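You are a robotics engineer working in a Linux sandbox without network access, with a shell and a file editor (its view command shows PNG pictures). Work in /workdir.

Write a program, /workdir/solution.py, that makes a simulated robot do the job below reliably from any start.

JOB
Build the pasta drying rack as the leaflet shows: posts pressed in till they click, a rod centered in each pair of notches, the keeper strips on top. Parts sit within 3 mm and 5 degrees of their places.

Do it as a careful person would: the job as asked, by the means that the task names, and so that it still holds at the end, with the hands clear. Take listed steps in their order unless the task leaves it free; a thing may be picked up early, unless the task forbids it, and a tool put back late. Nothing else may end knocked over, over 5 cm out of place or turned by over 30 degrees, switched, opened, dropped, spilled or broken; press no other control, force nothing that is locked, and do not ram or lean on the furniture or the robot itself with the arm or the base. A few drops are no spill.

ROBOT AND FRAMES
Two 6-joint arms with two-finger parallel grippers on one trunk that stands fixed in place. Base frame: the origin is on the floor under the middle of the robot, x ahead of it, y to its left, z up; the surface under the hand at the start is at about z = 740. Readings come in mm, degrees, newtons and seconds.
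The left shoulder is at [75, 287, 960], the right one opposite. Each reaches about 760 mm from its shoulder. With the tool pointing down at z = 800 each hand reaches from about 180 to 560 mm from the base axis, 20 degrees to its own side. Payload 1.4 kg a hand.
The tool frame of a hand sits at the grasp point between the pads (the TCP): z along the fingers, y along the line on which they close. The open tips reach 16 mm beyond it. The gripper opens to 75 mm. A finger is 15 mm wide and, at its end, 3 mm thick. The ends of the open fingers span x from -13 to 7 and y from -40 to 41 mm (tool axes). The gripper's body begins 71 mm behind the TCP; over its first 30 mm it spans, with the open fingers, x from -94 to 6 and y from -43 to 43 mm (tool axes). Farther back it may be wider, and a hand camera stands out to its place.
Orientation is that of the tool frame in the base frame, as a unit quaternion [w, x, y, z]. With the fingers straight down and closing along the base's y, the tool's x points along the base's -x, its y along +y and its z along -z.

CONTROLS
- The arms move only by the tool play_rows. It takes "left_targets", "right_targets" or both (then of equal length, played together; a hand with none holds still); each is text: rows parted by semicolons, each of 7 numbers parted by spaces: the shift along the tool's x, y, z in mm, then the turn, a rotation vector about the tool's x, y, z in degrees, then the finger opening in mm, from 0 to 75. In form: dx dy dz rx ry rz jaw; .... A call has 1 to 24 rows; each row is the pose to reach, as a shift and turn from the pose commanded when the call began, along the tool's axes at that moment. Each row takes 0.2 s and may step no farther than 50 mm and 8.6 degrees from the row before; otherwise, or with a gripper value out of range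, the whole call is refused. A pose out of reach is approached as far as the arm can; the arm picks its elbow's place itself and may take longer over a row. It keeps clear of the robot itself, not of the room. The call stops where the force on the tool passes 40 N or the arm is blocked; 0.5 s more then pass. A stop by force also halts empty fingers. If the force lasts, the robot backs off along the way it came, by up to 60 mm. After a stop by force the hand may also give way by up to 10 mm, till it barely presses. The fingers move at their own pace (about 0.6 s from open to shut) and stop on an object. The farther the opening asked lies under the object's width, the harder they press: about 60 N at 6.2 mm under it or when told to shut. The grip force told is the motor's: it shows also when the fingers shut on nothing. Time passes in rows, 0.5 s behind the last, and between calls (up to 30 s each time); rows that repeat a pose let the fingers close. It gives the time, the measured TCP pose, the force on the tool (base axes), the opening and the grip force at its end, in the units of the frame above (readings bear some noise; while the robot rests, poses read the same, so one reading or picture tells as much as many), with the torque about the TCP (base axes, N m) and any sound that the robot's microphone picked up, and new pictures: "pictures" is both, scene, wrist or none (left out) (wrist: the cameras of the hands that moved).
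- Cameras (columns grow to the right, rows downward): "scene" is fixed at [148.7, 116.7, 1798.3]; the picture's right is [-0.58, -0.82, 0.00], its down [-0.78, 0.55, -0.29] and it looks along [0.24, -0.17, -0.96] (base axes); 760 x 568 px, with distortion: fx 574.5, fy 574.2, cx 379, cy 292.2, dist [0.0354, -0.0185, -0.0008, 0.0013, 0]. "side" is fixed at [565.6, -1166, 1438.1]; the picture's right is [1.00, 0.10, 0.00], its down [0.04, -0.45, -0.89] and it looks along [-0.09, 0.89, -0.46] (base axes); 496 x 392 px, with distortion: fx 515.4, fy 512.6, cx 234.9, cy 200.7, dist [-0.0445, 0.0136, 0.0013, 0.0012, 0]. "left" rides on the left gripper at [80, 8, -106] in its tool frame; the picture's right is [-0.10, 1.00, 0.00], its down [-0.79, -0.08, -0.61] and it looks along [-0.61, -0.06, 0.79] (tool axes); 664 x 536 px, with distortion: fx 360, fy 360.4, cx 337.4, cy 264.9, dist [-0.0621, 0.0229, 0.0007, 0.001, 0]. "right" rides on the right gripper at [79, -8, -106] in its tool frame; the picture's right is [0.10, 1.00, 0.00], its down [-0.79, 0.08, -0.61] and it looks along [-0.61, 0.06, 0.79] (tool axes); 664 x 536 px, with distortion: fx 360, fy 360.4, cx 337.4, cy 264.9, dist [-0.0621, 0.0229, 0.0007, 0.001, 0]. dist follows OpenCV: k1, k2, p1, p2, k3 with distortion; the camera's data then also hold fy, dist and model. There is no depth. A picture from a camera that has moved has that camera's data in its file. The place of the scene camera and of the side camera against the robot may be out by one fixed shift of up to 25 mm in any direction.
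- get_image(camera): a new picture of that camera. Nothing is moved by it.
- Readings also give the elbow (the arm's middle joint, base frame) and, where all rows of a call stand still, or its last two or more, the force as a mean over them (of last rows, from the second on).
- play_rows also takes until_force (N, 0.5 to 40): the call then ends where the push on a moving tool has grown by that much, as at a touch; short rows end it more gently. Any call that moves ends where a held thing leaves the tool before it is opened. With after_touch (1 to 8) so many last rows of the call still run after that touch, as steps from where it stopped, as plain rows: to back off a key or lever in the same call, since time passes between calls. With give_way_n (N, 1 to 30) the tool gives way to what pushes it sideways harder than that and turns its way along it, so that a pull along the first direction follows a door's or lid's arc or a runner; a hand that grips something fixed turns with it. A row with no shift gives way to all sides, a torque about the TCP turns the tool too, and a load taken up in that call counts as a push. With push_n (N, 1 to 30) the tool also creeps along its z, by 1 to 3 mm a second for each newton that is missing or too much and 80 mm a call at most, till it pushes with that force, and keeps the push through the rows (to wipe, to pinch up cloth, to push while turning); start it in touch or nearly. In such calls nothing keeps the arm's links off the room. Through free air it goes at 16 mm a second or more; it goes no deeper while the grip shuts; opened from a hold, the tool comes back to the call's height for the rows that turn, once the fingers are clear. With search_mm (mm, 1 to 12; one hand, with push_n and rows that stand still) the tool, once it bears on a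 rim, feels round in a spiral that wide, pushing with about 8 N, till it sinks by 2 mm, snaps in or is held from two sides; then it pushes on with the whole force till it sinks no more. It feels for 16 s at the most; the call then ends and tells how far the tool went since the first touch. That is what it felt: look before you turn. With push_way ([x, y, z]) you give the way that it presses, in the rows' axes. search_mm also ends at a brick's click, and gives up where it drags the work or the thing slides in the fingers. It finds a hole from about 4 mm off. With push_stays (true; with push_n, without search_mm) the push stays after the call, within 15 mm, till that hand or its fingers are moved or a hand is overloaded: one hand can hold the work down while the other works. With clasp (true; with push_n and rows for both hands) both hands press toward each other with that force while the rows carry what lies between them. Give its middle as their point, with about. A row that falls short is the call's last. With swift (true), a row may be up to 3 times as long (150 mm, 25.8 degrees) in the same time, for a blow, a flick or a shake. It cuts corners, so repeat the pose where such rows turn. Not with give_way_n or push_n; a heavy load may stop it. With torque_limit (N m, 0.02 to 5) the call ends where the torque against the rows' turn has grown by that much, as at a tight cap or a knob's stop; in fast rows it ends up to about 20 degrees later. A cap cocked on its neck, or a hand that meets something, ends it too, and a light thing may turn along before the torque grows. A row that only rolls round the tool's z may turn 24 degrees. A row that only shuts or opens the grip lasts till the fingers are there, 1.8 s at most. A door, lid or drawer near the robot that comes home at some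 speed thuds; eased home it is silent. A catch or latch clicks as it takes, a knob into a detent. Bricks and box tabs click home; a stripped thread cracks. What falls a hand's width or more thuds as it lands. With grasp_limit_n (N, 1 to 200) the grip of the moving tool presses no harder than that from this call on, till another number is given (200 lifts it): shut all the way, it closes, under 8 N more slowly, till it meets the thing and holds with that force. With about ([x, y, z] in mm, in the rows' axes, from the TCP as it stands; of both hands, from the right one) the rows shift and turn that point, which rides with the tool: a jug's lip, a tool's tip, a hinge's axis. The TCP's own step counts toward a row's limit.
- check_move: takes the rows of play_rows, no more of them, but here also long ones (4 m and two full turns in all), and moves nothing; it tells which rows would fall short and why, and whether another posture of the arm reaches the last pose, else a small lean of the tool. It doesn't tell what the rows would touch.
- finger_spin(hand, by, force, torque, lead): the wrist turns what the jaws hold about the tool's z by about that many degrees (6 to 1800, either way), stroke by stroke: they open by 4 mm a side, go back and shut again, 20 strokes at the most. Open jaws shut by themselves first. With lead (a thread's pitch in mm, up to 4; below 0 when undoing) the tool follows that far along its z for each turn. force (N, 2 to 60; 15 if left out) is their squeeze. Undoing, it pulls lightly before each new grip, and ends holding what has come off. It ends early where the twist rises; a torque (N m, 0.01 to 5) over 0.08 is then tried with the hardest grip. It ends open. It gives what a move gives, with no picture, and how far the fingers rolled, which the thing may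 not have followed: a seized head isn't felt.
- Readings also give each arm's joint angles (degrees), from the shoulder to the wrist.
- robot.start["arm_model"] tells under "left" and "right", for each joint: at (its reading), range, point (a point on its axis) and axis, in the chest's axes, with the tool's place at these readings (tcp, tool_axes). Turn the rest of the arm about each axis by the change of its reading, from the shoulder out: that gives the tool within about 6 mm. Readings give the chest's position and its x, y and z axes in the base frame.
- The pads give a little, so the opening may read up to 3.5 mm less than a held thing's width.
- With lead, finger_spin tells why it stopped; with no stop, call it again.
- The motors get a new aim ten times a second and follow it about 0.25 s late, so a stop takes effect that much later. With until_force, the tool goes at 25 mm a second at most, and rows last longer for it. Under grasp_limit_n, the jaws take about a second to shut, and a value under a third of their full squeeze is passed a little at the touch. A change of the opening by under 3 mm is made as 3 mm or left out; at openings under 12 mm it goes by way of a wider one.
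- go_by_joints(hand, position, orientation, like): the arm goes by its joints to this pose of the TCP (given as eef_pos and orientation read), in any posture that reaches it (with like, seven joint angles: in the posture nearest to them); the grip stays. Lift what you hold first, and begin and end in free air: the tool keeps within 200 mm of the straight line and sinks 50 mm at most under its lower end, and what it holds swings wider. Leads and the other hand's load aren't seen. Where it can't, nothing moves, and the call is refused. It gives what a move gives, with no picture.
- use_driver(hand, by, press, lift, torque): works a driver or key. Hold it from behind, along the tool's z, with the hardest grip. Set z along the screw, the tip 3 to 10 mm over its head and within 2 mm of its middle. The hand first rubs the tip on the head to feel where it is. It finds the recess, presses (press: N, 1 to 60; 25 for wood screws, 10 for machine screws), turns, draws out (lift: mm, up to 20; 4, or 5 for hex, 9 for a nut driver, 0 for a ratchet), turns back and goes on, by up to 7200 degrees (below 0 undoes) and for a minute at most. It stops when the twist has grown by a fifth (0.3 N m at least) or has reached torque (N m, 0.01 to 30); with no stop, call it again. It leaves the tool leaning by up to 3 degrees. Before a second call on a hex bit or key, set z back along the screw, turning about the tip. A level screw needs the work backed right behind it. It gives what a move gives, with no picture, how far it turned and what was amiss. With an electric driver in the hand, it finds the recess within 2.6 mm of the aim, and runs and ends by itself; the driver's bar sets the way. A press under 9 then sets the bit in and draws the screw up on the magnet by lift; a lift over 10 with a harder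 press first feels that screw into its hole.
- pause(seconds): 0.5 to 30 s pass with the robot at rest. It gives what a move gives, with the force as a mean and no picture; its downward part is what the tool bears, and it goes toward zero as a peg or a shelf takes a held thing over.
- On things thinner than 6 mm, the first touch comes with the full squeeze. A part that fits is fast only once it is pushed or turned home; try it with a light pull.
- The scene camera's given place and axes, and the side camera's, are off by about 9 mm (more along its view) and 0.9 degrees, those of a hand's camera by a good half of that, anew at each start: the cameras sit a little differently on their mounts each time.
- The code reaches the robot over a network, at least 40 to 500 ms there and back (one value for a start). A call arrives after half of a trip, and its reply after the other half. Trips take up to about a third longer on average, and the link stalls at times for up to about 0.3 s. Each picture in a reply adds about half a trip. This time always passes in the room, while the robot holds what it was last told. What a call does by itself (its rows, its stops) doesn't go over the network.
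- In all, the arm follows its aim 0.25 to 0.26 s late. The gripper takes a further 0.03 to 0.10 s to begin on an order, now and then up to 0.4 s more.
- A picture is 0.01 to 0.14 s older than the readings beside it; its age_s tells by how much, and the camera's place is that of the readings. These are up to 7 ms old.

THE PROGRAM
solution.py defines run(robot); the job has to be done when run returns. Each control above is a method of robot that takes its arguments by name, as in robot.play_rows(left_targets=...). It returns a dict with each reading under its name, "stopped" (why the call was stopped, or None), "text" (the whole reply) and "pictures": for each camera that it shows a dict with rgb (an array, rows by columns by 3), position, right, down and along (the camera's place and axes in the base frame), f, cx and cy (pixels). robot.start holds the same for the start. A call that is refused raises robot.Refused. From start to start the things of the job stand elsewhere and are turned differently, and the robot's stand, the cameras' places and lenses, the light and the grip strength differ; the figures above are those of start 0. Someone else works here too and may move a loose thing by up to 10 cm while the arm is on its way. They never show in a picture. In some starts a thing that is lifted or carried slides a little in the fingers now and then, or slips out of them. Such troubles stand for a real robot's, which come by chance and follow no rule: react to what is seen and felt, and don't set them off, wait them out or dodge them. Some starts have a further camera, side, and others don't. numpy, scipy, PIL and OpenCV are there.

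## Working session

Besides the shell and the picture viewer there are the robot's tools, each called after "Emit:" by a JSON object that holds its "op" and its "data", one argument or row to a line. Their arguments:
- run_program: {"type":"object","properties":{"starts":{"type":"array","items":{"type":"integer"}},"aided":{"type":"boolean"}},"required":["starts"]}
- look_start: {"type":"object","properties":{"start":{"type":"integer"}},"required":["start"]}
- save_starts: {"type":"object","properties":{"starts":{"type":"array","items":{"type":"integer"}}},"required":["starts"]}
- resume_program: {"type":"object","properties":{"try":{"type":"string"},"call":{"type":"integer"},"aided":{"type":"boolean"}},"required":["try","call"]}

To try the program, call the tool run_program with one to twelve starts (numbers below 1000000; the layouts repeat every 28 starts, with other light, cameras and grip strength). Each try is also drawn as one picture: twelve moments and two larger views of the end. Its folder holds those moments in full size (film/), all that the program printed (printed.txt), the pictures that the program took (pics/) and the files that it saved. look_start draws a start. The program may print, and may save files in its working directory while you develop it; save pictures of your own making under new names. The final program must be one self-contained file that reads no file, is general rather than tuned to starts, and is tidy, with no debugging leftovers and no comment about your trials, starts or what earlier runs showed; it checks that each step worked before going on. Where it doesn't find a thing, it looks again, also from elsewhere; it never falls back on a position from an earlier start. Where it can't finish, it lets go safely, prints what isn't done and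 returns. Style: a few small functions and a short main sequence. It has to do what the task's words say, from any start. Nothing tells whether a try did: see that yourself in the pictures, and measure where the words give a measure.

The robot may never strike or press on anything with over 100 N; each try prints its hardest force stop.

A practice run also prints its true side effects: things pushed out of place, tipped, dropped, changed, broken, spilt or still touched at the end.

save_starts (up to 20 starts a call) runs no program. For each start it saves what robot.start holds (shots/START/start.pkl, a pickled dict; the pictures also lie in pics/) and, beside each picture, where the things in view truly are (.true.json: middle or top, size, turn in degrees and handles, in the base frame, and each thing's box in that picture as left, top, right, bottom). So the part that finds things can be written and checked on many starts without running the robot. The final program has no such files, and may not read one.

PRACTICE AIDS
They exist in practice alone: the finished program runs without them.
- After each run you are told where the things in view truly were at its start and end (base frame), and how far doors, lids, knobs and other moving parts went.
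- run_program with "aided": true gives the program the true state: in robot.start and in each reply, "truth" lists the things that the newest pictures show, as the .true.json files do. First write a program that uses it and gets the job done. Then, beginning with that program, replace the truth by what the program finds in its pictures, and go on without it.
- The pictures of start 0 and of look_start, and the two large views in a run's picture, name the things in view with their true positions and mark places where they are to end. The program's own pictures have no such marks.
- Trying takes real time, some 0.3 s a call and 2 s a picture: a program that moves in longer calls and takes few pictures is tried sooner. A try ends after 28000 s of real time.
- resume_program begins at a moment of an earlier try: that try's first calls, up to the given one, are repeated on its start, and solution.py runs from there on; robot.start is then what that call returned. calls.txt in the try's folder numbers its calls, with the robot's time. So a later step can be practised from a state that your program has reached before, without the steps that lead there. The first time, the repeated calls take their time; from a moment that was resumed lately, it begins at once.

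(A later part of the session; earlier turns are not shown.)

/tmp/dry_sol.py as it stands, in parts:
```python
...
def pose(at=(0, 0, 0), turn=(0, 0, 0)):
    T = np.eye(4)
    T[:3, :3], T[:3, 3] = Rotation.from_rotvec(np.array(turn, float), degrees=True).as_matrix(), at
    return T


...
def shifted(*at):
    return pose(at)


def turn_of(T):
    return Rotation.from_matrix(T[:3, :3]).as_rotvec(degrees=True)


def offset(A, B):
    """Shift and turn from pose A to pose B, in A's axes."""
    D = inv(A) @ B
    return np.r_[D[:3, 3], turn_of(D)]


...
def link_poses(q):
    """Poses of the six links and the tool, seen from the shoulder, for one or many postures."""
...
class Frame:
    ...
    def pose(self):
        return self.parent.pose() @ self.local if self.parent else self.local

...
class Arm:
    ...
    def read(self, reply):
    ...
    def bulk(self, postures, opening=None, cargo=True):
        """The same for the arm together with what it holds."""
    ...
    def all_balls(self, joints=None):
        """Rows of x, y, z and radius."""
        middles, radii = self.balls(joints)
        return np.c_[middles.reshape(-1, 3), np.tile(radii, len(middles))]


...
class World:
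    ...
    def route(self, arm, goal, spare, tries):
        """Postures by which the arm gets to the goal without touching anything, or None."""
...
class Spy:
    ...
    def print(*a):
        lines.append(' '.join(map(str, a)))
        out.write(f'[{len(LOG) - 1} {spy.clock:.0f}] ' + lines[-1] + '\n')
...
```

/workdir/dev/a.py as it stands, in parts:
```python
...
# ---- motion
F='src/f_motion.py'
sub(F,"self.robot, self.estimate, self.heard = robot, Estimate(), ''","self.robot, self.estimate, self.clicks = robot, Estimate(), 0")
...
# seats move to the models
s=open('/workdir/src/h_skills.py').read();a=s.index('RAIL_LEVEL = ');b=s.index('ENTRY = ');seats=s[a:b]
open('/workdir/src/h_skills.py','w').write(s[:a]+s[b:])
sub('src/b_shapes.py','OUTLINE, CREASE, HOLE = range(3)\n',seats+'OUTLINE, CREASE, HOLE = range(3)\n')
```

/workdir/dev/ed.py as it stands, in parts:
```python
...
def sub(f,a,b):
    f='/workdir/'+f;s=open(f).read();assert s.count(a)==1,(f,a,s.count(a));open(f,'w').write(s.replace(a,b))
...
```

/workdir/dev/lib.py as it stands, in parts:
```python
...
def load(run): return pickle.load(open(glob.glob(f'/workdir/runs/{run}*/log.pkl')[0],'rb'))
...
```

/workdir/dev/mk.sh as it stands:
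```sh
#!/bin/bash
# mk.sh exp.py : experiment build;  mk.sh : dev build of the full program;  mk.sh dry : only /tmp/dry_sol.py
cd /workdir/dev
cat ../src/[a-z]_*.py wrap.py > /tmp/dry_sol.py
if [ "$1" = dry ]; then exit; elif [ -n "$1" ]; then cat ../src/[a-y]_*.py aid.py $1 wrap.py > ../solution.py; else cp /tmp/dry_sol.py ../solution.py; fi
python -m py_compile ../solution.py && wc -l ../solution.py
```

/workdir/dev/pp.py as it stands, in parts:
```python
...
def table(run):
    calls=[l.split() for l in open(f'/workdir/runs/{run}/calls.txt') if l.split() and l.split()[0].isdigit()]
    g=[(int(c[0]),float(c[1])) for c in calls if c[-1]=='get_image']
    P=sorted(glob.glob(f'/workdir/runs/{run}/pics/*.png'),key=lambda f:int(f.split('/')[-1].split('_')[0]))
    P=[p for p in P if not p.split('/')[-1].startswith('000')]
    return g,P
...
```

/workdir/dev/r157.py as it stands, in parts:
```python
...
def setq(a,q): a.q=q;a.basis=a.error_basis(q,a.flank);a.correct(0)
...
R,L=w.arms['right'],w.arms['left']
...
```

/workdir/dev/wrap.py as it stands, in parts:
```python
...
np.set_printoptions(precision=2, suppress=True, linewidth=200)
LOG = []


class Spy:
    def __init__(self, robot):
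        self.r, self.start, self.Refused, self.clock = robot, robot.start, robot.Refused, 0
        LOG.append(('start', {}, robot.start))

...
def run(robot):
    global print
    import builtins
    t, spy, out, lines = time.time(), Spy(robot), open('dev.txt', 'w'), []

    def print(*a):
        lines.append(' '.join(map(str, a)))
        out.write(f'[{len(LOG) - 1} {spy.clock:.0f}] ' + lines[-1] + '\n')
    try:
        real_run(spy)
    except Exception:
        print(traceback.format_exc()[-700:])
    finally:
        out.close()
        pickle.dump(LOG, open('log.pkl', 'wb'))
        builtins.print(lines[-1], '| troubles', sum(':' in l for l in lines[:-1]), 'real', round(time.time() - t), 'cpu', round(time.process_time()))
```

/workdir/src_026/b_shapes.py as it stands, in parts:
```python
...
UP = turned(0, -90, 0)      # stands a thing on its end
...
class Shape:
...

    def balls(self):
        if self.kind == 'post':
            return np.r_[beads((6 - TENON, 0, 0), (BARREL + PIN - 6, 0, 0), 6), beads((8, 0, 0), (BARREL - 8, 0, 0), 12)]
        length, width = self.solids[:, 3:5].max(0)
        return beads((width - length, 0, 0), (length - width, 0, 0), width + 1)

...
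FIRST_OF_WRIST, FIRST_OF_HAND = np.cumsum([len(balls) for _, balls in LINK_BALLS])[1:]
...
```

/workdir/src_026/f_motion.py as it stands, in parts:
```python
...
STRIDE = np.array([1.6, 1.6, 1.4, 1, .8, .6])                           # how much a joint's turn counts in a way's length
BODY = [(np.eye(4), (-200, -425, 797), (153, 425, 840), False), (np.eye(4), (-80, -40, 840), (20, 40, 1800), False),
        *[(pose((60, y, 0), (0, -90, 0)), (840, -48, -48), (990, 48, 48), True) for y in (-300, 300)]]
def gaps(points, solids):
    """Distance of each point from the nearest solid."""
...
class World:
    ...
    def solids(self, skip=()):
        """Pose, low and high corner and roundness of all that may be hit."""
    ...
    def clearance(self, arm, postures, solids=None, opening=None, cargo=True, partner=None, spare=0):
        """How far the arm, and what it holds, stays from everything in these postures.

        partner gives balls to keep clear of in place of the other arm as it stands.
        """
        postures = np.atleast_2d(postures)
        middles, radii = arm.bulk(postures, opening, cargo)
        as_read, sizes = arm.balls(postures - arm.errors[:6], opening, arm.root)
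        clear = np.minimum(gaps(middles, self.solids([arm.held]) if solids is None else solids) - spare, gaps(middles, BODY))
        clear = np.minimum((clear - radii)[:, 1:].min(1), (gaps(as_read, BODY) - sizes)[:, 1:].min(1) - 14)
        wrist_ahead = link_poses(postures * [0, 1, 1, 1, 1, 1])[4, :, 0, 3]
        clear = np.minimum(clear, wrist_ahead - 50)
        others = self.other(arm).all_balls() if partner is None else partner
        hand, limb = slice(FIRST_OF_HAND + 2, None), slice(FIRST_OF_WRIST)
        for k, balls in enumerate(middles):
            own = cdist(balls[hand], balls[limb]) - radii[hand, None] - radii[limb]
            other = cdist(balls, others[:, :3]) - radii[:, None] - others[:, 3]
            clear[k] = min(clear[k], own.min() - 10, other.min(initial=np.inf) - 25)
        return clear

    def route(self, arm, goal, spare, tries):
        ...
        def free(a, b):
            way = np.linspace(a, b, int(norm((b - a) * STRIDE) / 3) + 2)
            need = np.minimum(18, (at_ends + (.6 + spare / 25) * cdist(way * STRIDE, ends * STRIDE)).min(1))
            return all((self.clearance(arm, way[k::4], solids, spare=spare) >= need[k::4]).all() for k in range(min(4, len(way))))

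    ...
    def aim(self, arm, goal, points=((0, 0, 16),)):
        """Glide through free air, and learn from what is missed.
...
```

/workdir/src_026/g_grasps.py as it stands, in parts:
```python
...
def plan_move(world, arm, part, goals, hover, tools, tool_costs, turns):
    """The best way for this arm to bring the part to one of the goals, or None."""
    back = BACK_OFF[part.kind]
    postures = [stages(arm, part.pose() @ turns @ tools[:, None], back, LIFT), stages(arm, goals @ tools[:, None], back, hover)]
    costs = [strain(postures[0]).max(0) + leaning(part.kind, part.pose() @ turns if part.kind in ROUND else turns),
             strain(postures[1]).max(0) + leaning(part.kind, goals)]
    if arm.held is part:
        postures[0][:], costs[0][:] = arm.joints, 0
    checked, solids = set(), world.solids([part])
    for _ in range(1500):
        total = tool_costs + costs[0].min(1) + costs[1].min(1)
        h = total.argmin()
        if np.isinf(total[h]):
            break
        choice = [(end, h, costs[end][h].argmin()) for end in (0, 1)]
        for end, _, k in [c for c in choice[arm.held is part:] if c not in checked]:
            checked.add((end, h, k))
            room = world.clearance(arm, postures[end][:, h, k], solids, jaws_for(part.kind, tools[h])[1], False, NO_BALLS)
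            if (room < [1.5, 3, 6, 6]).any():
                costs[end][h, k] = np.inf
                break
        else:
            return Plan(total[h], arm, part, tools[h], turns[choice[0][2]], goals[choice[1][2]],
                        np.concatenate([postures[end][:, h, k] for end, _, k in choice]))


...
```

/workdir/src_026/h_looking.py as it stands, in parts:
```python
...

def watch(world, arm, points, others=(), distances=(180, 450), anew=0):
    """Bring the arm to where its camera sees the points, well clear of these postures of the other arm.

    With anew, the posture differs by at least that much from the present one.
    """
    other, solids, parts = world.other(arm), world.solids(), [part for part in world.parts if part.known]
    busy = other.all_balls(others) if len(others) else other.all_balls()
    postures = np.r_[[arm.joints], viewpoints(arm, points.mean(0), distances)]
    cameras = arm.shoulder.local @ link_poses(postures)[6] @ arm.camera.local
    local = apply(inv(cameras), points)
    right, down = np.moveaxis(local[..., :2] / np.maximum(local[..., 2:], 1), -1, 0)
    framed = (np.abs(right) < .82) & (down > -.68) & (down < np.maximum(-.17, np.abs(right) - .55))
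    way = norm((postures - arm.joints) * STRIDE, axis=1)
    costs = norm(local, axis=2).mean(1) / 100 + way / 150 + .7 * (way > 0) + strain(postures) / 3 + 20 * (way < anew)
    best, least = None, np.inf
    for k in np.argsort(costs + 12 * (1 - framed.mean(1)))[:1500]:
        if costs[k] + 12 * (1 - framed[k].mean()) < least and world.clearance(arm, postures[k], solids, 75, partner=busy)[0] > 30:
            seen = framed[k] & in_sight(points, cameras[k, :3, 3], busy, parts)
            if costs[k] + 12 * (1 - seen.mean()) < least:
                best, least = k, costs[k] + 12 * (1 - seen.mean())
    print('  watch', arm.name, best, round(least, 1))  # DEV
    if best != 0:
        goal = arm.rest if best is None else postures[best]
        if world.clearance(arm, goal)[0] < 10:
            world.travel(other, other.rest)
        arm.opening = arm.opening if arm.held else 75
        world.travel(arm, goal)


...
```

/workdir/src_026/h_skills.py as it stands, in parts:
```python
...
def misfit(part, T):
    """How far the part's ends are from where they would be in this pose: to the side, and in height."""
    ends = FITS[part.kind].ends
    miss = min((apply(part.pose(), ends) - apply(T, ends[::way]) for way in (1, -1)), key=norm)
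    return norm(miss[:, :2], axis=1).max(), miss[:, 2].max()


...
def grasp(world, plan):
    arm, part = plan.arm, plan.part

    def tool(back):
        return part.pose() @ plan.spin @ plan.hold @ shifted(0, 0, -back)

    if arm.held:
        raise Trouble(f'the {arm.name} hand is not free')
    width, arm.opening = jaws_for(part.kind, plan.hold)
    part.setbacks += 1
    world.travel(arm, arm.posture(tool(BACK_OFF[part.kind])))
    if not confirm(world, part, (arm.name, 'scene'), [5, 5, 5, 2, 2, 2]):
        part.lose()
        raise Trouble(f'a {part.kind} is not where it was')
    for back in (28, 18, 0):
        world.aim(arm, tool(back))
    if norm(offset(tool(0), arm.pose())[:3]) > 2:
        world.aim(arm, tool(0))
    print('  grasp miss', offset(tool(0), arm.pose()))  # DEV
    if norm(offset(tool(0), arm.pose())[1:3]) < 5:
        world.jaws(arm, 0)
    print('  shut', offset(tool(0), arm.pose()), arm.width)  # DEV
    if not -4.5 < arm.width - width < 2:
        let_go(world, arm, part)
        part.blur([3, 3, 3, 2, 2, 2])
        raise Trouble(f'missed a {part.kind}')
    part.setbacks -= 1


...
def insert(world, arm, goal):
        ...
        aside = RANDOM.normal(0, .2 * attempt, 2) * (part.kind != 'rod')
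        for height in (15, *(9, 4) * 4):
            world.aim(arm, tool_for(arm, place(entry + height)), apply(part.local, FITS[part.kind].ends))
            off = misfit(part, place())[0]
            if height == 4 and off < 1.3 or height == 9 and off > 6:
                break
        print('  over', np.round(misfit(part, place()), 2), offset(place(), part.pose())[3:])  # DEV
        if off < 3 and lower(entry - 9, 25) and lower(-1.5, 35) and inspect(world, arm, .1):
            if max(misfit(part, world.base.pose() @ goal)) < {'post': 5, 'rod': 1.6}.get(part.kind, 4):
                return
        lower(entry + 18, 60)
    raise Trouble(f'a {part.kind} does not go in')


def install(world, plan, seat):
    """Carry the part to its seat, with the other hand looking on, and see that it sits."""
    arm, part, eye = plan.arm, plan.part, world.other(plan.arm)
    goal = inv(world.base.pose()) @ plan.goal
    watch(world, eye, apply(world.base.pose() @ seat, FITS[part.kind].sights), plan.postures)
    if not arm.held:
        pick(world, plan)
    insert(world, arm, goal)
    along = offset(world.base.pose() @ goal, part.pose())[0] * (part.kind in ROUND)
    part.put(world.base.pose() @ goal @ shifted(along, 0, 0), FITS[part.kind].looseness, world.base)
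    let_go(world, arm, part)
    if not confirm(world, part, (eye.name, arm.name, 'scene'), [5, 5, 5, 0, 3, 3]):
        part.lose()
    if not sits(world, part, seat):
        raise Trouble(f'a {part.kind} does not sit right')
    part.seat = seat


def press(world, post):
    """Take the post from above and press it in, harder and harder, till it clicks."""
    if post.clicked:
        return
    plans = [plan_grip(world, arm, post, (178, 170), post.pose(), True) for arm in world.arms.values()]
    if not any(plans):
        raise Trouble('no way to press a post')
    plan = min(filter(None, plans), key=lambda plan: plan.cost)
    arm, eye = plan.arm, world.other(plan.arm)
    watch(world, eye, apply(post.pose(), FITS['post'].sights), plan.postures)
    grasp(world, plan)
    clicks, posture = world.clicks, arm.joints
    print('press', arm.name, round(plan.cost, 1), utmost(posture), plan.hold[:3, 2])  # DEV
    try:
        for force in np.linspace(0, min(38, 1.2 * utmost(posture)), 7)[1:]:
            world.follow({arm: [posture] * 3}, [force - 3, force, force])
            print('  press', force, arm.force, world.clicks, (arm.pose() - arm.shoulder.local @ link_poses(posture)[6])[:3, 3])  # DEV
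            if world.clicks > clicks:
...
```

View /workdir/pics/m.png

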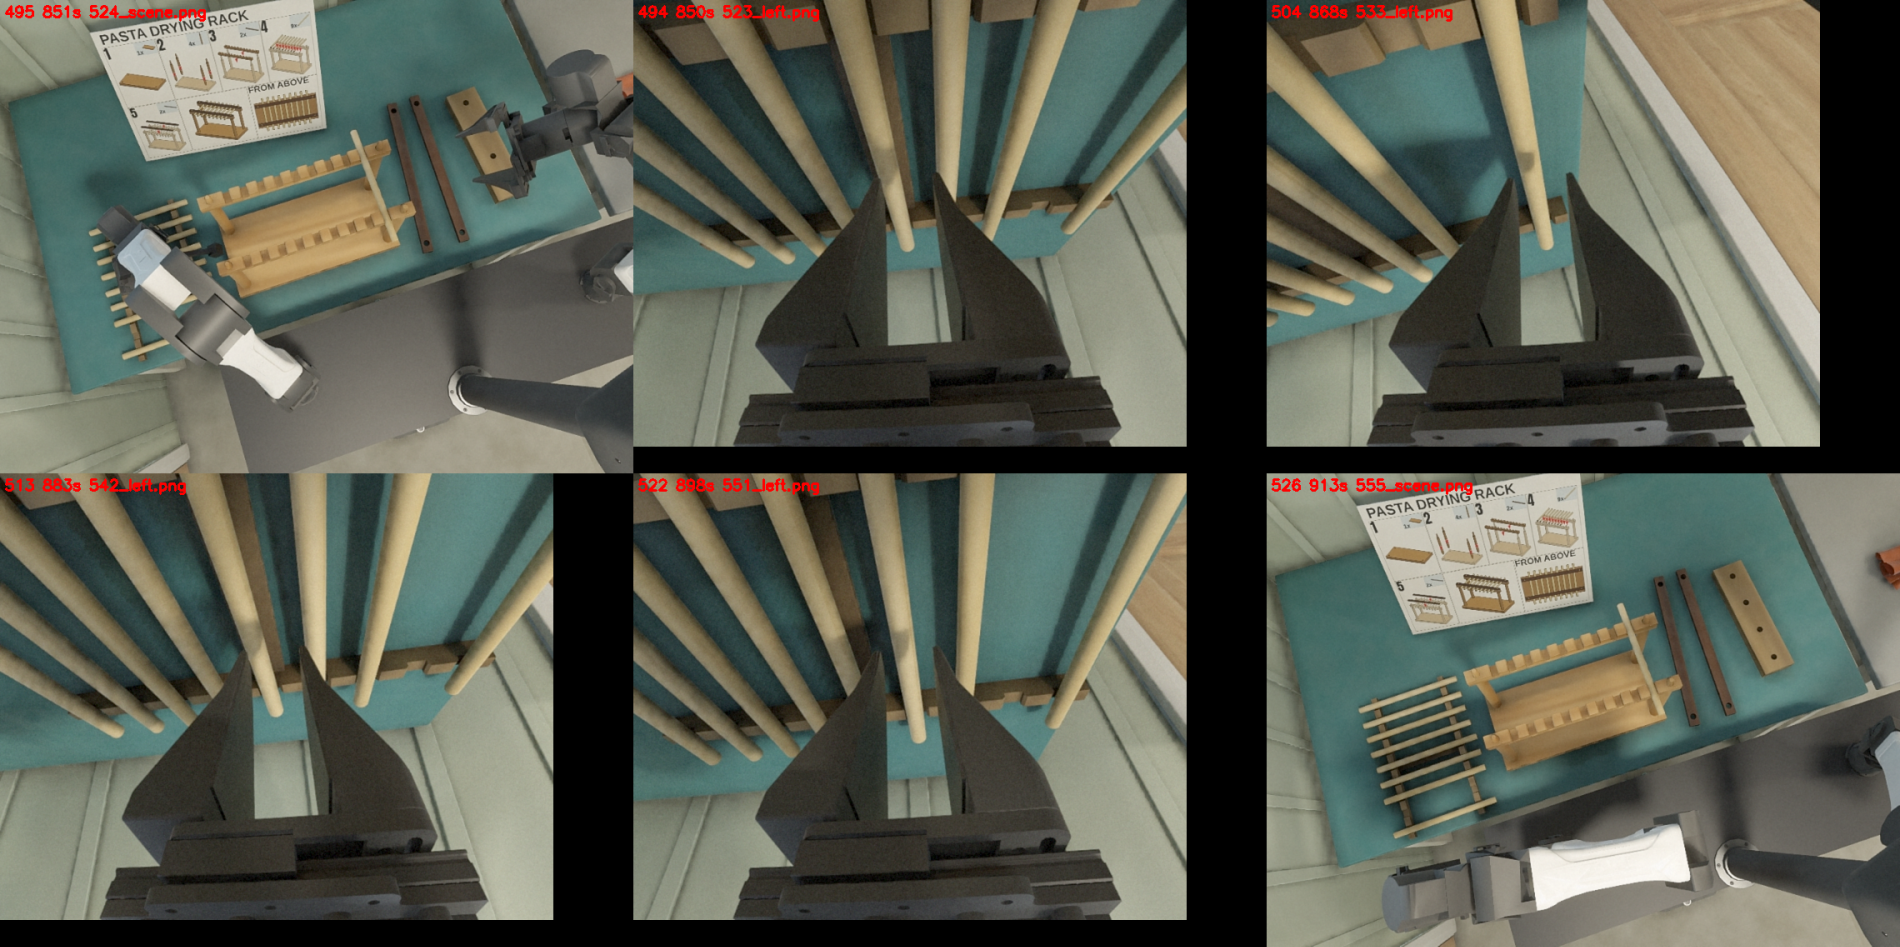

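```bash
cd /workdir; sed -n 436,570p runs/026_start150/calls.txt | awk '{printf "%s:%s%s ",$1,$2,substr($4,1,1)}'; echo; cd dev; cat > cams.py <<'E'
import sys,json,numpy as np
from pp import table
np.set_printoptions(precision=2,suppress=True,linewidth=200)
g,P=table(sys.argv[1])
for (c,t),p in zip(g,P):
    if int(sys.argv[2])<=c<=int(sys.argv[3]) and sys.argv[4] in p:
        j=json.load(open(p[:-3]+'json'));R=np.c_[j['right'],j['down'],j['along']]
        s=1 if sys.argv[4]=='left' else -1
        C=np.array([[-.1*s,1,0],[-.79,-.08*s,-.61],[-.61,-.06*s,.79]]).T;T=R@C.T
        print(c,np.array(j['position'])-T@[80,8*s,-106],'z',T[:,2],'y',T[:,1])
E
python cams.py 026_start150 430 730 left; python pp.py 026_start150 441 450 458 555 563 546
```

```text
436:768.8p 437:770.0p 438:770.8p 439:772.8p 440:777.2p 441:777.3g 442:777.4g 443:779.8p 444:781.4p 445:783.0p 446:784.2p 447:785.0p 448:786.9p 449:790.8p 450:790.8g 451:791.0g 452:793.4p 453:795.0p 454:796.5p 455:797.7p 456:798.7p 457:800.7p 458:800.7g 459:800.9g 460:807.9p 461:812.0p 462:812.1g 463:812.2g 464:812.4g 465:814.9p 466:816.0p 467:817.2p 468:818.4p 469:819.5p 470:821.3p 471:822.5p 472:822.5g 473:822.7g 474:822.8g 475:825.7p 476:825.7g 477:825.9g 478:826.0g 479:828.6p 480:829.7p 481:830.9p 482:832.7p 483:834.0p 484:834.0g 485:834.1g 486:834.3g 487:836.4p 488:838.3p 489:838.4g 490:838.5g 491:838.7g 492:846.9p 493:850.4p 494:850.5g 495:850.6g 496:853.0p 497:854.6p 498:856.1p 499:857.4p 500:858.1p 501:860.1p 502:866.5p 503:867.8p 504:867.9g 505:868.0g 506:871.1p 507:872.6p 508:874.2p 509:875.4p 510:876.2p 511:878.1p 512:883.4p 513:883.4g 514:883.6g 515:887.0p 516:888.5p 517:890.1p 518:891.3p 519:892.0p 520:894.0p 521:898.5p 522:898.5g 523:898.7g 524:908.6p 525:913.0p 526:913.0g 527:918.5p 528:918.5g 529:926.2p 530:926.3g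 531:932.3p 532:932.4g 533:937.7p 534:937.8g 535:944.7p 536:944.8g 537:951.5p 538:951.6g 539:956.7p 540:956.8g 541:964.6p 542:964.7g 543:973.2p 544:978.7p 545:979.5p 546:979.5g 547:979.7g 548:982.0p 549:983.5p 550:985.1p 551:986.3p 552:987.0p 553:989.0p 554:991.5p 555:991.6g 556:991.7g 557:994.0p 558:995.1p 559:996.7p 560:997.9p 561:998.9p 562:1000.8p 563:1000.9g 564:1001.0g 565:1007.4p 566:1011.4p 567:1011.5g 568:1011.6g 569:1011.8g 570:1014.2p 
432 [323.67 515.23 803.54] z [ 0.    0.44 -0.9 ] y [-1.    0.01 -0.  ]
441 [286.14 519.14 805.15] z [ 0.    0.36 -0.93] y [-1.01  0.   -0.  ]
450 [251.86 518.63 808.55] z [ 0.    0.37 -0.93] y [-1.    0.01 -0.  ]
458 [256.2  535.54 814.02] z [ 0.01  0.38 -0.92] y [-1.    0.01 -0.01]
463 [ 343.11   57.28 1007.47] z [ 0.32 -0.35 -0.88] y [ 0.02  0.93 -0.37]
473 [350.31  56.2  986.66] z [ 0.36 -0.36 -0.86] y [ 0.03  0.93 -0.38]
477 [ 349.89   55.29 1012.45] z [ 0.35 -0.36 -0.86] y [ 0.03  0.93 -0.38]
485 [351.8   55.59 986.17] z [ 0.36 -0.37 -0.85] y [ 0.04  0.93 -0.38]
490 [ 334.81   70.9  1017.61] z [ 0.35 -0.36 -0.86] y [ 0.02  0.93 -0.39]
494 [354.53 512.74 802.35] z [ 0.    0.43 -0.9 ] y [-1.01  0.01  0.  ]
504 [221.91 509.86 803.49] z [-0.17  0.44 -0.88] y [-0.99  0.    0.19]
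513 [348.29 522.47 806.54] z [ 0.02  0.42 -0.91] y [-1.    0.05  0.  ]
522 [319.17 519.37 804.17] z [ 0.    0.27 -0.96] y [-1.    0.01  0.  ]
528 [442.5  534.27 836.86] z [ 0.69 -0.02 -0.72] y [0.15 0.99 0.12]
530 [214.93 521.94 856.74] z [ 0.09  0.19 -0.98] y [-0.84  0.55  0.03]
532 [387.14 527.6  856.79] z [ 0.49  0.17 -0.85] y [-0.7   0.66 -0.28]
534 [415.31 553.04 843.92] z [ 0.59 -0.   -0.81] y [-0.72  0.47 -0.53]
536 [340.87 558.44 845.28] z [ 0.5  -0.01 -0.86] y [-0.8  -0.39 -0.46]
538 [287.78 547.61 852.47] z [ 0.13  0.08 -0.99] y [-0.96  0.27 -0.1 ]
542 [269.23 530.56 847.83] z [ 0.54  0.03 -0.84] y [-0.44  0.87 -0.26]
546 [270.24 521.25 805.12] z [-0.01  0.36 -0.93] y [-1.    0.01  0.01]
555 [203.98 520.84 807.1 ] z [-0.18  0.36 -0.91] y [-0.99 -0.01  0.19]
563 [217.48 536.39 812.16] z [-0.15  0.36 -0.92] y [-0.99  0.    0.17]
568 [ 356.92   87.85 1012.23] z [ 0.34 -0.36 -0.87] y [ 0.03  0.93 -0.37]
578 [358.72  87.3  984.73] z [ 0.35 -0.36 -0.86] y [ 0.04  0.93 -0.38]
582 [ 360.19   87.39 1011.16] z [ 0.35 -0.36 -0.86] y [ 0.03  0.93 -0.38]
590 [359.52  87.52 984.98] z [ 0.35 -0.36 -0.86] y [ 0.04  0.93 -0.38]
595 [ 341.84  103.17 1013.87] z [ 0.33 -0.36 -0.87] y [ 0.01  0.93 -0.38]
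599 [377.16 521.41 801.06] z [ 0.    0.43 -0.9 ] y [-1.01  0.   -0.  ]
608 [366.41 509.08 803.94] z [ 0.15  0.43 -0.89] y [-0.99  0.01 -0.17]
617 [341.86 518.17 802.25] z [-0.    0.44 -0.9 ] y [-1. -0.  0.]
623 [452.06 514.25 847.45] z [ 0.49  0.23 -0.84] y [-0.56  0.83 -0.1 ]
625 [414.65 493.63 844.96] z [ 0.23  0.4  -0.88] y [-0.41  0.87  0.29]
627 [432.78 526.54 844.91] z [ 0.36  0.16 -0.92] y [-0.57  0.83 -0.08]
629 [279.41 509.39 850.88] z [-0.05  0.14 -0.99] y [0.03 0.99 0.14]
631 [318.28 525.8  849.65] z [ 0.08  0.05 -0.99] y [-0.34  0.95  0.01]
635 [283.65 527.83 846.19] z [ 0.53 -0.05 -0.84] y [-0.33  0.91 -0.26]
638 [291.94 521.13 806.25] z [ 0.    0.37 -0.93] y [-1.    0.01 -0.  ]
647 [366.53 506.06 802.02] z [ 0.01  0.44 -0.9 ] y [-1.    0.   -0.01]
657 [245.8  500.8  813.76] z [ 0.    0.29 -0.96] y [-1.01 -0.01 -0.  ]
667 [358.84 499.65 800.31] z [ 0.    0.42 -0.91] y [-1.    0.02  0.01]
676 [326.51 514.87 804.45] z [ 0.01  0.44 -0.9 ] y [-1.    0.01 -0.  ]
685 [299.69 503.24 800.62] z [-0.16  0.44 -0.88] y [-0.99 -0.01  0.17]
694 [240.95 516.97 809.89] z [-0.    0.44 -0.9 ] y [-1.  0.  0.]
702 [238.13 530.08 820.28] z [ 0.    0.45 -0.89] y [-1.    0.01 -0.  ]
707 [ 353.98  154.32 1003.71] z [ 0.41 -0.17 -0.89] y [ 0.03  0.99 -0.18]
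719 [355.25 152.76 991.57] z [ 0.44 -0.19 -0.87] y [ 0.03  0.98 -0.2 ]
724 [ 333.54  160.02 1023.58] z [ 0.42 -0.18 -0.89] y [ 0.02  0.99 -0.2 ]
728 [389.87 520.06 803.54] z [ 0.17  0.44 -0.88] y [-0.99  0.01 -0.19]
```

View /workdir/pics/m.png

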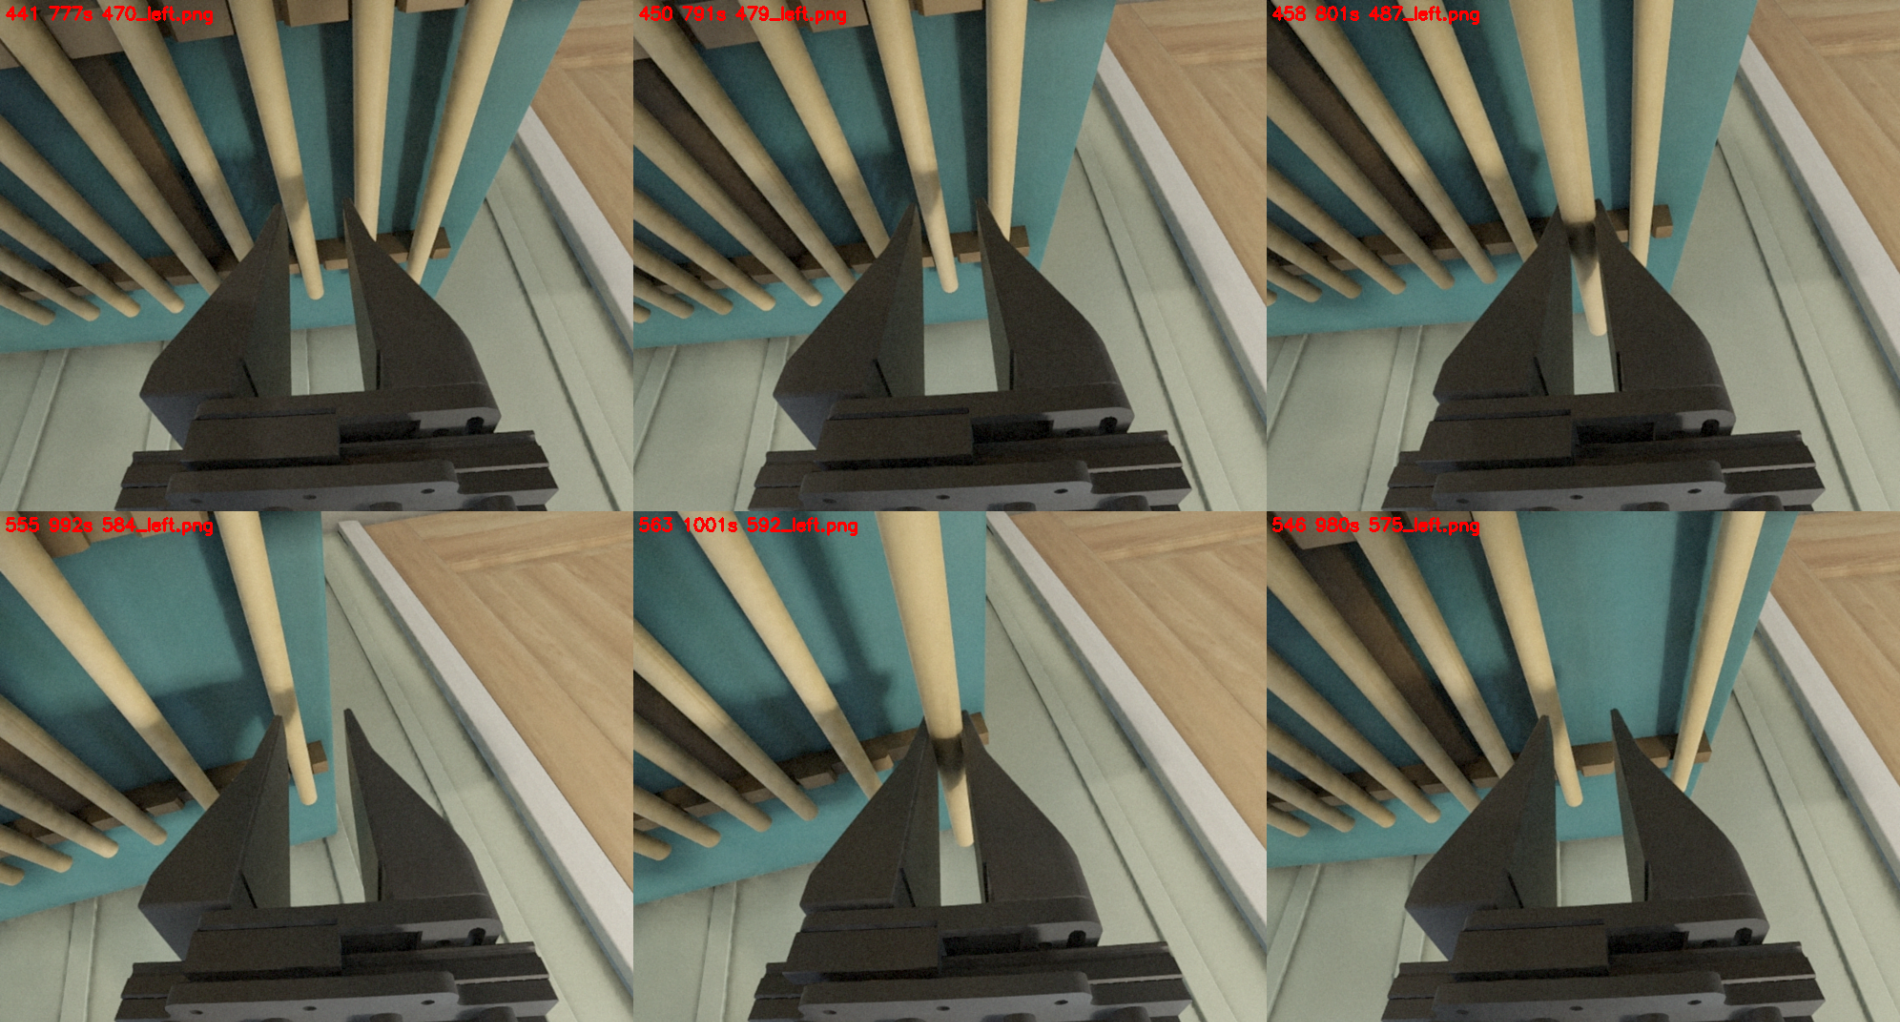

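```bash
cd /workdir/dev; cat ed.py; cat > e1.py <<'E'
from ed import *
sub('src/f_motion.py','''        """How far the arm, and what it holds, stays from everything in these postures.

        partner gives balls to keep clear of in place of the other arm as it stands.
        """
        postures = np.atleast_2d(postures)
        middles, radii = arm.bulk(postures, opening, cargo)
        as_read, sizes = arm.balls(postures - arm.errors[:6], opening, arm.root)
        clear = np.minimum(gaps(middles, self.solids([arm.held]) if solids is None else solids) - spare, gaps(middles, BODY))
        clear = np.minimum((clear - radii)[:, 1:].min(1), (gaps(as_read, BODY) - sizes)[:, 1:].min(1) - 14)
        wrist_ahead = link_poses(postures * [0, 1, 1, 1, 1, 1])[4, :, 0, 3]
        clear = np.minimum(clear, wrist_ahead - 50)
        others = self.other(arm).all_balls() if partner is None else partner
        hand, limb = slice(FIRST_OF_HAND + 2, None), slice(FIRST_OF_WRIST)
        for k, balls in enumerate(middles):
            own = cdist(balls[hand], balls[limb]) - radii[hand, None] - radii[limb]
            other = cdist(balls, others[:, :3]) - radii[:, None] - others[:, 3]
            clear[k] = min(clear[k], own.min() - 10, other.min(initial=np.inf) - 25)
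        return clear
''','''        """How far the arm and what it holds stay, in each posture, from the things around, the robot's body and the other arm.

        partner gives balls to keep clear of in place of the other arm as it stands.
        """
        postures = np.atleast_2d(postures)
        middles, radii = arm.bulk(postures, opening, cargo)
        as_read, sizes = arm.balls(postures - arm.errors[:6], opening, arm.root)
        others = self.other(arm).all_balls() if partner is None else partner
        hand, limb = slice(FIRST_OF_HAND + 2, None), slice(FIRST_OF_WRIST)
        things = (gaps(middles, self.solids([arm.held]) if solids is None else solids) - radii)[:, 1:].min(1) - spare
        body = [(gaps(middles, BODY) - radii)[:, 1:].min(1), (gaps(as_read, BODY) - sizes)[:, 1:].min(1) - 14,
                link_poses(postures * [0, 1, 1, 1, 1, 1])[4, :, 0, 3] - 50,
                [(cdist(balls[hand], balls[limb]) - radii[hand, None] - radii[limb]).min() - 10 for balls in middles]]
        other = [(cdist(balls, others[:, :3]) - radii[:, None] - others[:, 3]).min(initial=np.inf) - 25 for balls in middles]
        return np.c_[things, np.min(body, 0), other]
''')
sub('src/f_motion.py','''            need = np.minimum(18, (at_ends + (.6 + spare / 25) * cdist(way * STRIDE, ends * STRIDE)).min(1))
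''','''            need = np.minimum(18, (at_ends + cdist(way * STRIDE, ends * STRIDE)[..., None] * [.6 + spare / 25, .6, .6]).min(1))
''')
sub('src/g_grasps.py','if (room < [1.5, 3, 6, 6]).any():','if (room.T < [1.5, 3, 6, 6]).any():')
sub('src/h_looking.py','''def watch(world, arm, points, others=(), distances=(180, 450), anew=0):
    """Bring the arm to where its camera sees the points, well clear of these postures of the other arm.
''','''def watch(world, arm, points, plan=None, distances=(180, 450), anew=0):
    """Bring the arm to where its camera sees the points, well clear of what the other arm does by this plan.
''')
sub('src/h_looking.py','''    busy = other.all_balls(others) if len(others) else other.all_balls()
''','''    busy = other.all_balls(plan and plan.postures)
    if plan:
        solids += [(shifted(0, 0, rise) @ plan.goal, *plan.part.shape.bounds(), False) for rise in (30, 70)]
''')
sub('src/h_looking.py','partner=busy)[0] > 30:','partner=busy).min() > 30:')
sub('src/h_looking.py','world.clearance(arm, goal)[0] < 10','world.clearance(arm, goal).min() < 10')
sub('src/h_skills.py',"FITS[part.kind].sights), plan.postures)","FITS[part.kind].sights), plan)")
sub('src/h_skills.py',"FITS['post'].sights), plan.postures)","FITS['post'].sights), plan)")
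sub('src/b_shapes.py','''    def balls(self):
''','''    def bounds(self):
        return self.solids[:, :3].min(0), self.solids[:, 3:6].max(0)

    def balls(self):
''')
sub('src/h_skills.py','''        world.aim(arm, tool(back))
''','''        world.aim(arm, tool(back))
        print('   aimed', back, offset(tool(back), arm.pose()), arm.force, arm.joints, arm.bias)  # DEV
''')
sub('src/h_skills.py','''            if max(misfit(part, world.base.pose() @ goal)) <''','''            print('  in', np.round(misfit(part, world.base.pose() @ goal), 2), (inv(world.base.pose()) @ part.pose() - goal)[:3, 3], world.base.pose()[:3, 3], turn_of(world.base.pose()))  # DEV
            if max(misfit(part, world.base.pose() @ goal)) <''')
E
python e1.py; python - <<'E'
s=open('/workdir/dev/wrap.py').read()
s=s.replace("""        out.write(f'[{len(LOG) - 1} {spy.clock:.0f}] ' + lines[-1] + '\\n')
""","""        out.write(f'[{len(LOG) - 1} {spy.clock:.0f}] ' + lines[-1] + '\\n')
        if sum(':' in l for l in lines) > LIMIT[0] or spy.clock > LIMIT[1]:
            raise Enough
""").replace("LOG = []\n","LOG = []\nLIMIT = 6, 1700\n\n\nclass Enough(BaseException):\n    pass\n",1).replace("""    except Exception:
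        print(traceback.format_exc()[-700:])""","""    except Enough:
        lines.append('GIVEN UP')
    except Exception:
        lines.append(traceback.format_exc()[-700:])""")
open('/workdir/dev/wrap.py','w').write(s)
E
export PYTHONPATH=$PYTHONPATH:/workdir/dev OMP_NUM_THREADS=1 OPENBLAS_NUM_THREADS=1; ./mk.sh dry; python r157.py | grep -v '^ \[\|^\[\['
```

```text
import re
def sub(f,a,b):
    f='/workdir/'+f;s=open(f).read();assert s.count(a)==1,(f,a,s.count(a));open(f,'w').write(s.replace(a,b))
def redef(f,name,new):
    """replace the def (or class) `name` in file f"""
    f='/workdir/'+f;L=open(f).read().split('\n')
    k=[i for i,l in enumerate(L) if re.match(r'\s*(def|class) %s[(:]'%name,l)];assert len(k)==1,(f,name,k);i=k[0]
    ind=len(L[i])-len(L[i].lstrip());j=i+1
    while j<len(L) and (not L[j].strip() or len(L[j])-len(L[j].lstrip())>ind): j+=1
    while not L[j-1].strip(): j-=1
    L[i:j]=new.strip('\n').split('\n') if new.strip() else [];open(f,'w').write('\n'.join(L))
[ 12.53  14.32  52.42 -14.06  -6.79   7.84] [ 402.61 -237.88  797.23] [ 25.75  32.21 -37.75  74.25  27.06 -55.83] [ 457.71  -60.15 1035.45] [ -7.53  16.91  -6.71  49.34 -52.24 -28.14]
tilt 37.82832793790773
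grip [-2.73 -4.74  6.52]
[401.96  11.84 984.7 ]
[ 35.49  26.85 -27.97  64.04  27.59 -43.18]
[ 47.93    nan    nan    nan -21.43 148.71]
rail6:23(13) post5:27(26) table:39(145) other:-15(143) post4:19(144) post5:19(120)
0 6 61 2.4 [ 23  23  23  22  22  22  21  20  20  20  21  24  29  38  52  74  90 109 131 148 146 145 147 153 158 156 157 159 164 172 183 197 212 212 209 206 204 204 204 205 205 185 165 157 154 147 130 114  87
  61  47  43  41  36  34  34  27  22  18  19  19]
0 6 55 1.3 [ 23  25  25  26  28  26  27  27  30  36  47  68 100 115 121 121 113 111 114 126 144 164 175 183 191 196 198 188 162 137 112  88  67  52  43  37  25  21  19  20  23  28  27  22  24  35  48  54  59
  46  33  26  21  20  19]
0 4 42 1.4 [ 27  40  54  73  97 126 157 187 200 211 211 211 211 211 211 209 205 166 127  90  60  39  29  25  24  27  37  35  33  31  28  28  30  35  38  34  26  22  20  19  19  19]
0 5 52 2.5 [ 24  26  27  29  30  33  33  38  48  64  89 110 140 154 159 149 122  98  73  56  50  49  37  27  24  24  21  20  20  20  20  22  24  25  27  29  28  23  21  21  23  26  29  32  33  33  30  25  21
  19  19  19]Traceback (most recent call last):
  File "/workdir/dev/r157.py", line 29, in <module>
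    P=np.vstack([w.paced(R,a,b) for a,b in zip(way,way[1:])])
                                                   ~~~^^^^
TypeError: 'NoneType' object is not subscriptable
```

```bash
cd /workdir/dev; export PYTHONPATH=$PYTHONPATH:/workdir/dev OMP_NUM_THREADS=1 OPENBLAS_NUM_THREADS=1; cat > r157b.py <<'E'
from r157 import *
setq(L,L.parked)
for sp,n in((22,150),(22,400),(10,300),(0,1200)):
    t=time.time();print(sp,n,[w.route(R,g,sp,n) is not None for _ in range(10)],round((time.time()-t)/10,1))
E
python r157b.py | tail -4
```

```text
22 150 [True, True, True, True, True, True, True, True, True, True] 0.3
22 400 [True, True, True, True, True, True, True, True, True, True] 0.4
10 300 [True, True, True, True, True, True, True, True, True, True] 0.2
0 1200 [True, True, True, True, True, True, True, True, True, True] 0.2
```

```bash
cd /workdir/dev; export PYTHONPATH=$PYTHONPATH:/workdir/dev OMP_NUM_THREADS=1 OPENBLAS_NUM_THREADS=1; ./mk.sh; timeout 400 python dry.py 17
```

```text
2009 ../solution.py
17 The rack is built. cpu 38 sim 922 r1.7 r1.2 r2.6 r1.4 r4.7 l2.1 l1.9 l1.7 l1.4 l1.3 l1.4 l1.4 l1.4 l1.6 l2.0 r3.9 r2.2 | 1 aside []
```

Emit:
{"op": "run_program", "data": {
  "starts": [150,151,157]
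}}

```text
start 150: the program ran to its end; ended at 1426 s after 652 calls; force stops 0; side effects: pr rail0 is still touched; picture: runs/027_start150/film.png
truly, at the start (base frame, mm): pasta rack base middle [454.0, 179.0, 753.0], turned -85.0 degrees; notched rail middle [315.0, 186.0, 751.0], turned -93.0 degrees; keeper strip middle [415.0, -71.0, 746.0], turned -7.0 degrees; notched rail middle [263.0, 214.0, 751.0], turned -91.0 degrees; keeper strip middle [415.0, -140.0, 746.0], turned -3.0 degrees; drying rod middle [234.0, 527.0, 758.0], turned -89.0 degrees; drying rod middle [269.0, 527.0, 758.0], turned -89.0 degrees; drying rod middle [304.0, 528.0, 758.0], turned -89.0 degrees; drying rod middle [339.0, 529.0, 758.0], turned -89.0 degrees; drying rod middle [371.0, 529.0, 758.0], turned -89.0 degrees; drying rod middle [409.0, 530.0, 758.0], turned -89.0 degrees; drying rod middle [444.0, 531.0, 758.0], turned -89.0 degrees; drying rod middle [476.0, 531.0, 758.0], turned -89.0 degrees; drying rod middle [514.0, 532.0, 758.0], turned -89.0 degrees; rack post middle [325.0, -265.0, 872.0], turned -86.0 degrees; rack post middle [395.0, -260.0, 872.0], turned -86.0 degrees
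truly, at the end (base frame, mm): pasta rack base middle [297.0, -506.0, 754.0], turned 146.0 degrees; notched rail middle [277.0, 161.0, 1029.0], turned -85.0 degrees; keeper strip middle [408.0, -186.0, 746.0], turned 2.0 degrees; notched rail middle [256.0, -561.0, 967.0], turned 146.0 degrees; keeper strip middle [413.0, -208.0, 746.0], turned 2.0 degrees; drying rod middle [234.0, 527.0, 758.0], turned -89.0 degrees; drying rod middle [269.0, 527.0, 758.0], turned -89.0 degrees; drying rod middle [304.0, 528.0, 758.0], turned -89.0 degrees; drying rod middle [339.0, 529.0, 758.0], turned -89.0 degrees; drying rod middle [371.0, 529.0, 758.0], turned -89.0 degrees; drying rod middle [409.0, 530.0, 758.0], turned -89.0 degrees; drying rod middle [444.0, 531.0, 758.0], turned -89.0 degrees; drying rod middle [476.0, 531.0, 758.0], turned -89.0 degrees; drying rod middle [514.0, 532.0, 758.0], turned -89.0 degrees; rack post middle [387.0, -596.0, 890.0], turned -180.0 degrees; rack post middle [392.0, -649.0, 876.0], turned -114.0 degrees
GIVEN UP | troubles 7 real 2309 cpu 272

start 151: the program ran to its end; ended at 1229 s after 757 calls; force stops 0; side effects: none; picture: runs/027_start151/film.png
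truly, at the start (base frame, mm): pasta rack base middle [504.0, 105.0, 753.0], turned -91.0 degrees; notched rail middle [371.0, 99.0, 751.0], turned -93.0 degrees; keeper strip middle [470.0, -114.0, 746.0], turned 0.0 degrees; notched rail middle [291.0, 205.0, 751.0], turned -85.0 degrees; keeper strip middle [483.0, -199.0, 746.0], turned 175.0 degrees; drying rod middle [411.0, 477.0, 758.0], turned -90.0 degrees; drying rod middle [446.0, 477.0, 758.0], turned -90.0 degrees; drying rod middle [481.0, 477.0, 758.0], turned -90.0 degrees; drying rod middle [516.0, 477.0, 758.0], turned -90.0 degrees; drying rod middle [549.0, 477.0, 758.0], turned -90.0 degrees; drying rod middle [586.0, 477.0, 758.0], turned -90.0 degrees; drying rod middle [621.0, 477.0, 758.0], turned -90.0 degrees; drying rod middle [654.0, 477.0, 758.0], turned -90.0 degrees; drying rod middle [691.0, 477.0, 758.0], turned -90.0 degrees; rack post middle [344.0, -302.0, 872.0], turned -86.0 degrees; rack post middle [414.0, -297.0, 872.0], turned -86.0 degrees
truly, at the end (base frame, mm): pasta rack base middle [341.0, 123.0, 753.0], turned -91.0 degrees; notched rail middle [402.0, 122.0, 968.0], turned -91.0 degrees; keeper strip middle [278.0, 125.0, 985.0], turned 89.0 degrees; notched rail middle [279.0, 125.0, 968.0], turned -92.0 degrees; keeper strip middle [403.0, 122.0, 985.0], turned -91.0 degrees; drying rod middle [338.0, -5.0, 972.0], turned 179.0 degrees; drying rod middle [338.0, 27.0, 972.0], turned 178.0 degrees; drying rod middle [339.0, 60.0, 972.0], turned 178.0 degrees; drying rod middle [339.0, 92.0, 972.0], turned 178.0 degrees; drying rod middle [340.0, 123.0, 972.0], turned 178.0 degrees; drying rod middle [342.0, 155.0, 973.0], turned 178.0 degrees; drying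 rod middle [341.0, 187.0, 972.0], turned 178.0 degrees; drying rod middle [342.0, 220.0, 972.0], turned 178.0 degrees; drying rod middle [343.0, 251.0, 972.0], turned 179.0 degrees; rack post middle [283.0, 284.0, 875.0], turned 10.0 degrees; rack post middle [399.0, -39.0, 875.0], turned -52.0 degrees
The rack is built. | troubles 0 real 1966 cpu 196

start 157: the program ran to its end; ended at 1081 s after 671 calls; force stops 0; side effects: none; picture: runs/027_start157/film.png
truly, at the start (base frame, mm): pasta rack base middle [367.0, 15.0, 753.0], turned -92.0 degrees; notched rail middle [242.0, -16.0, 751.0], turned -88.0 degrees; keeper strip middle [439.0, -237.0, 746.0], turned 1.0 degrees; notched rail middle [177.0, 22.0, 751.0], turned -86.0 degrees; keeper strip middle [388.0, -289.0, 746.0], turned -1.0 degrees; drying rod middle [206.0, 377.0, 758.0], turned -97.0 degrees; drying rod middle [241.0, 372.0, 758.0], turned -97.0 degrees; drying rod middle [275.0, 367.0, 758.0], turned -97.0 degrees; drying rod middle [310.0, 363.0, 758.0], turned -97.0 degrees; drying rod middle [342.0, 359.0, 758.0], turned -97.0 degrees; drying rod middle [379.0, 354.0, 758.0], turned -97.0 degrees; drying rod middle [414.0, 349.0, 758.0], turned -97.0 degrees; drying rod middle [446.0, 345.0, 758.0], turned -97.0 degrees; drying rod middle [483.0, 340.0, 758.0], turned -97.0 degrees; rack post middle [283.0, -374.0, 872.0], turned -86.0 degrees; rack post middle [353.0, -369.0, 872.0], turned -86.0 degrees
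truly, at the end (base frame, mm): pasta rack base middle [367.0, 15.0, 753.0], turned -92.0 degrees; notched rail middle [429.0, 12.0, 968.0], turned -92.0 degrees; keeper strip middle [430.0, 13.0, 985.0], turned 88.0 degrees; notched rail middle [305.0, 17.0, 968.0], turned -92.0 degrees; keeper strip middle [305.0, 18.0, 985.0], turned 88.0 degrees; drying rod middle [372.0, 142.0, 972.0], turned 178.0 degrees; drying rod middle [371.0, 110.0, 972.0], turned 178.0 degrees; drying rod middle [370.0, 78.0, 973.0], turned 178.0 degrees; drying rod middle [363.0, -113.0, 972.0], turned 178.0 degrees; drying rod middle [363.0, -82.0, 972.0], turned 178.0 degrees; drying rod middle [365.0, -50.0, 972.0], turned 177.0 degrees; drying rod middle [367.0, -18.0, 972.0], turned 177.0 degrees; drying rod middle [367.0, 14.0, 972.0], turned 178.0 degrees; drying rod middle [368.0, 46.0, 972.0], turned 177.0 degrees; rack post middle [423.0, -148.0, 875.0], turned -51.0 degrees; rack post middle [312.0, 177.0, 875.0], turned -12.0 degrees
The rack is built. | troubles 0 real 1702 cpu 189
```

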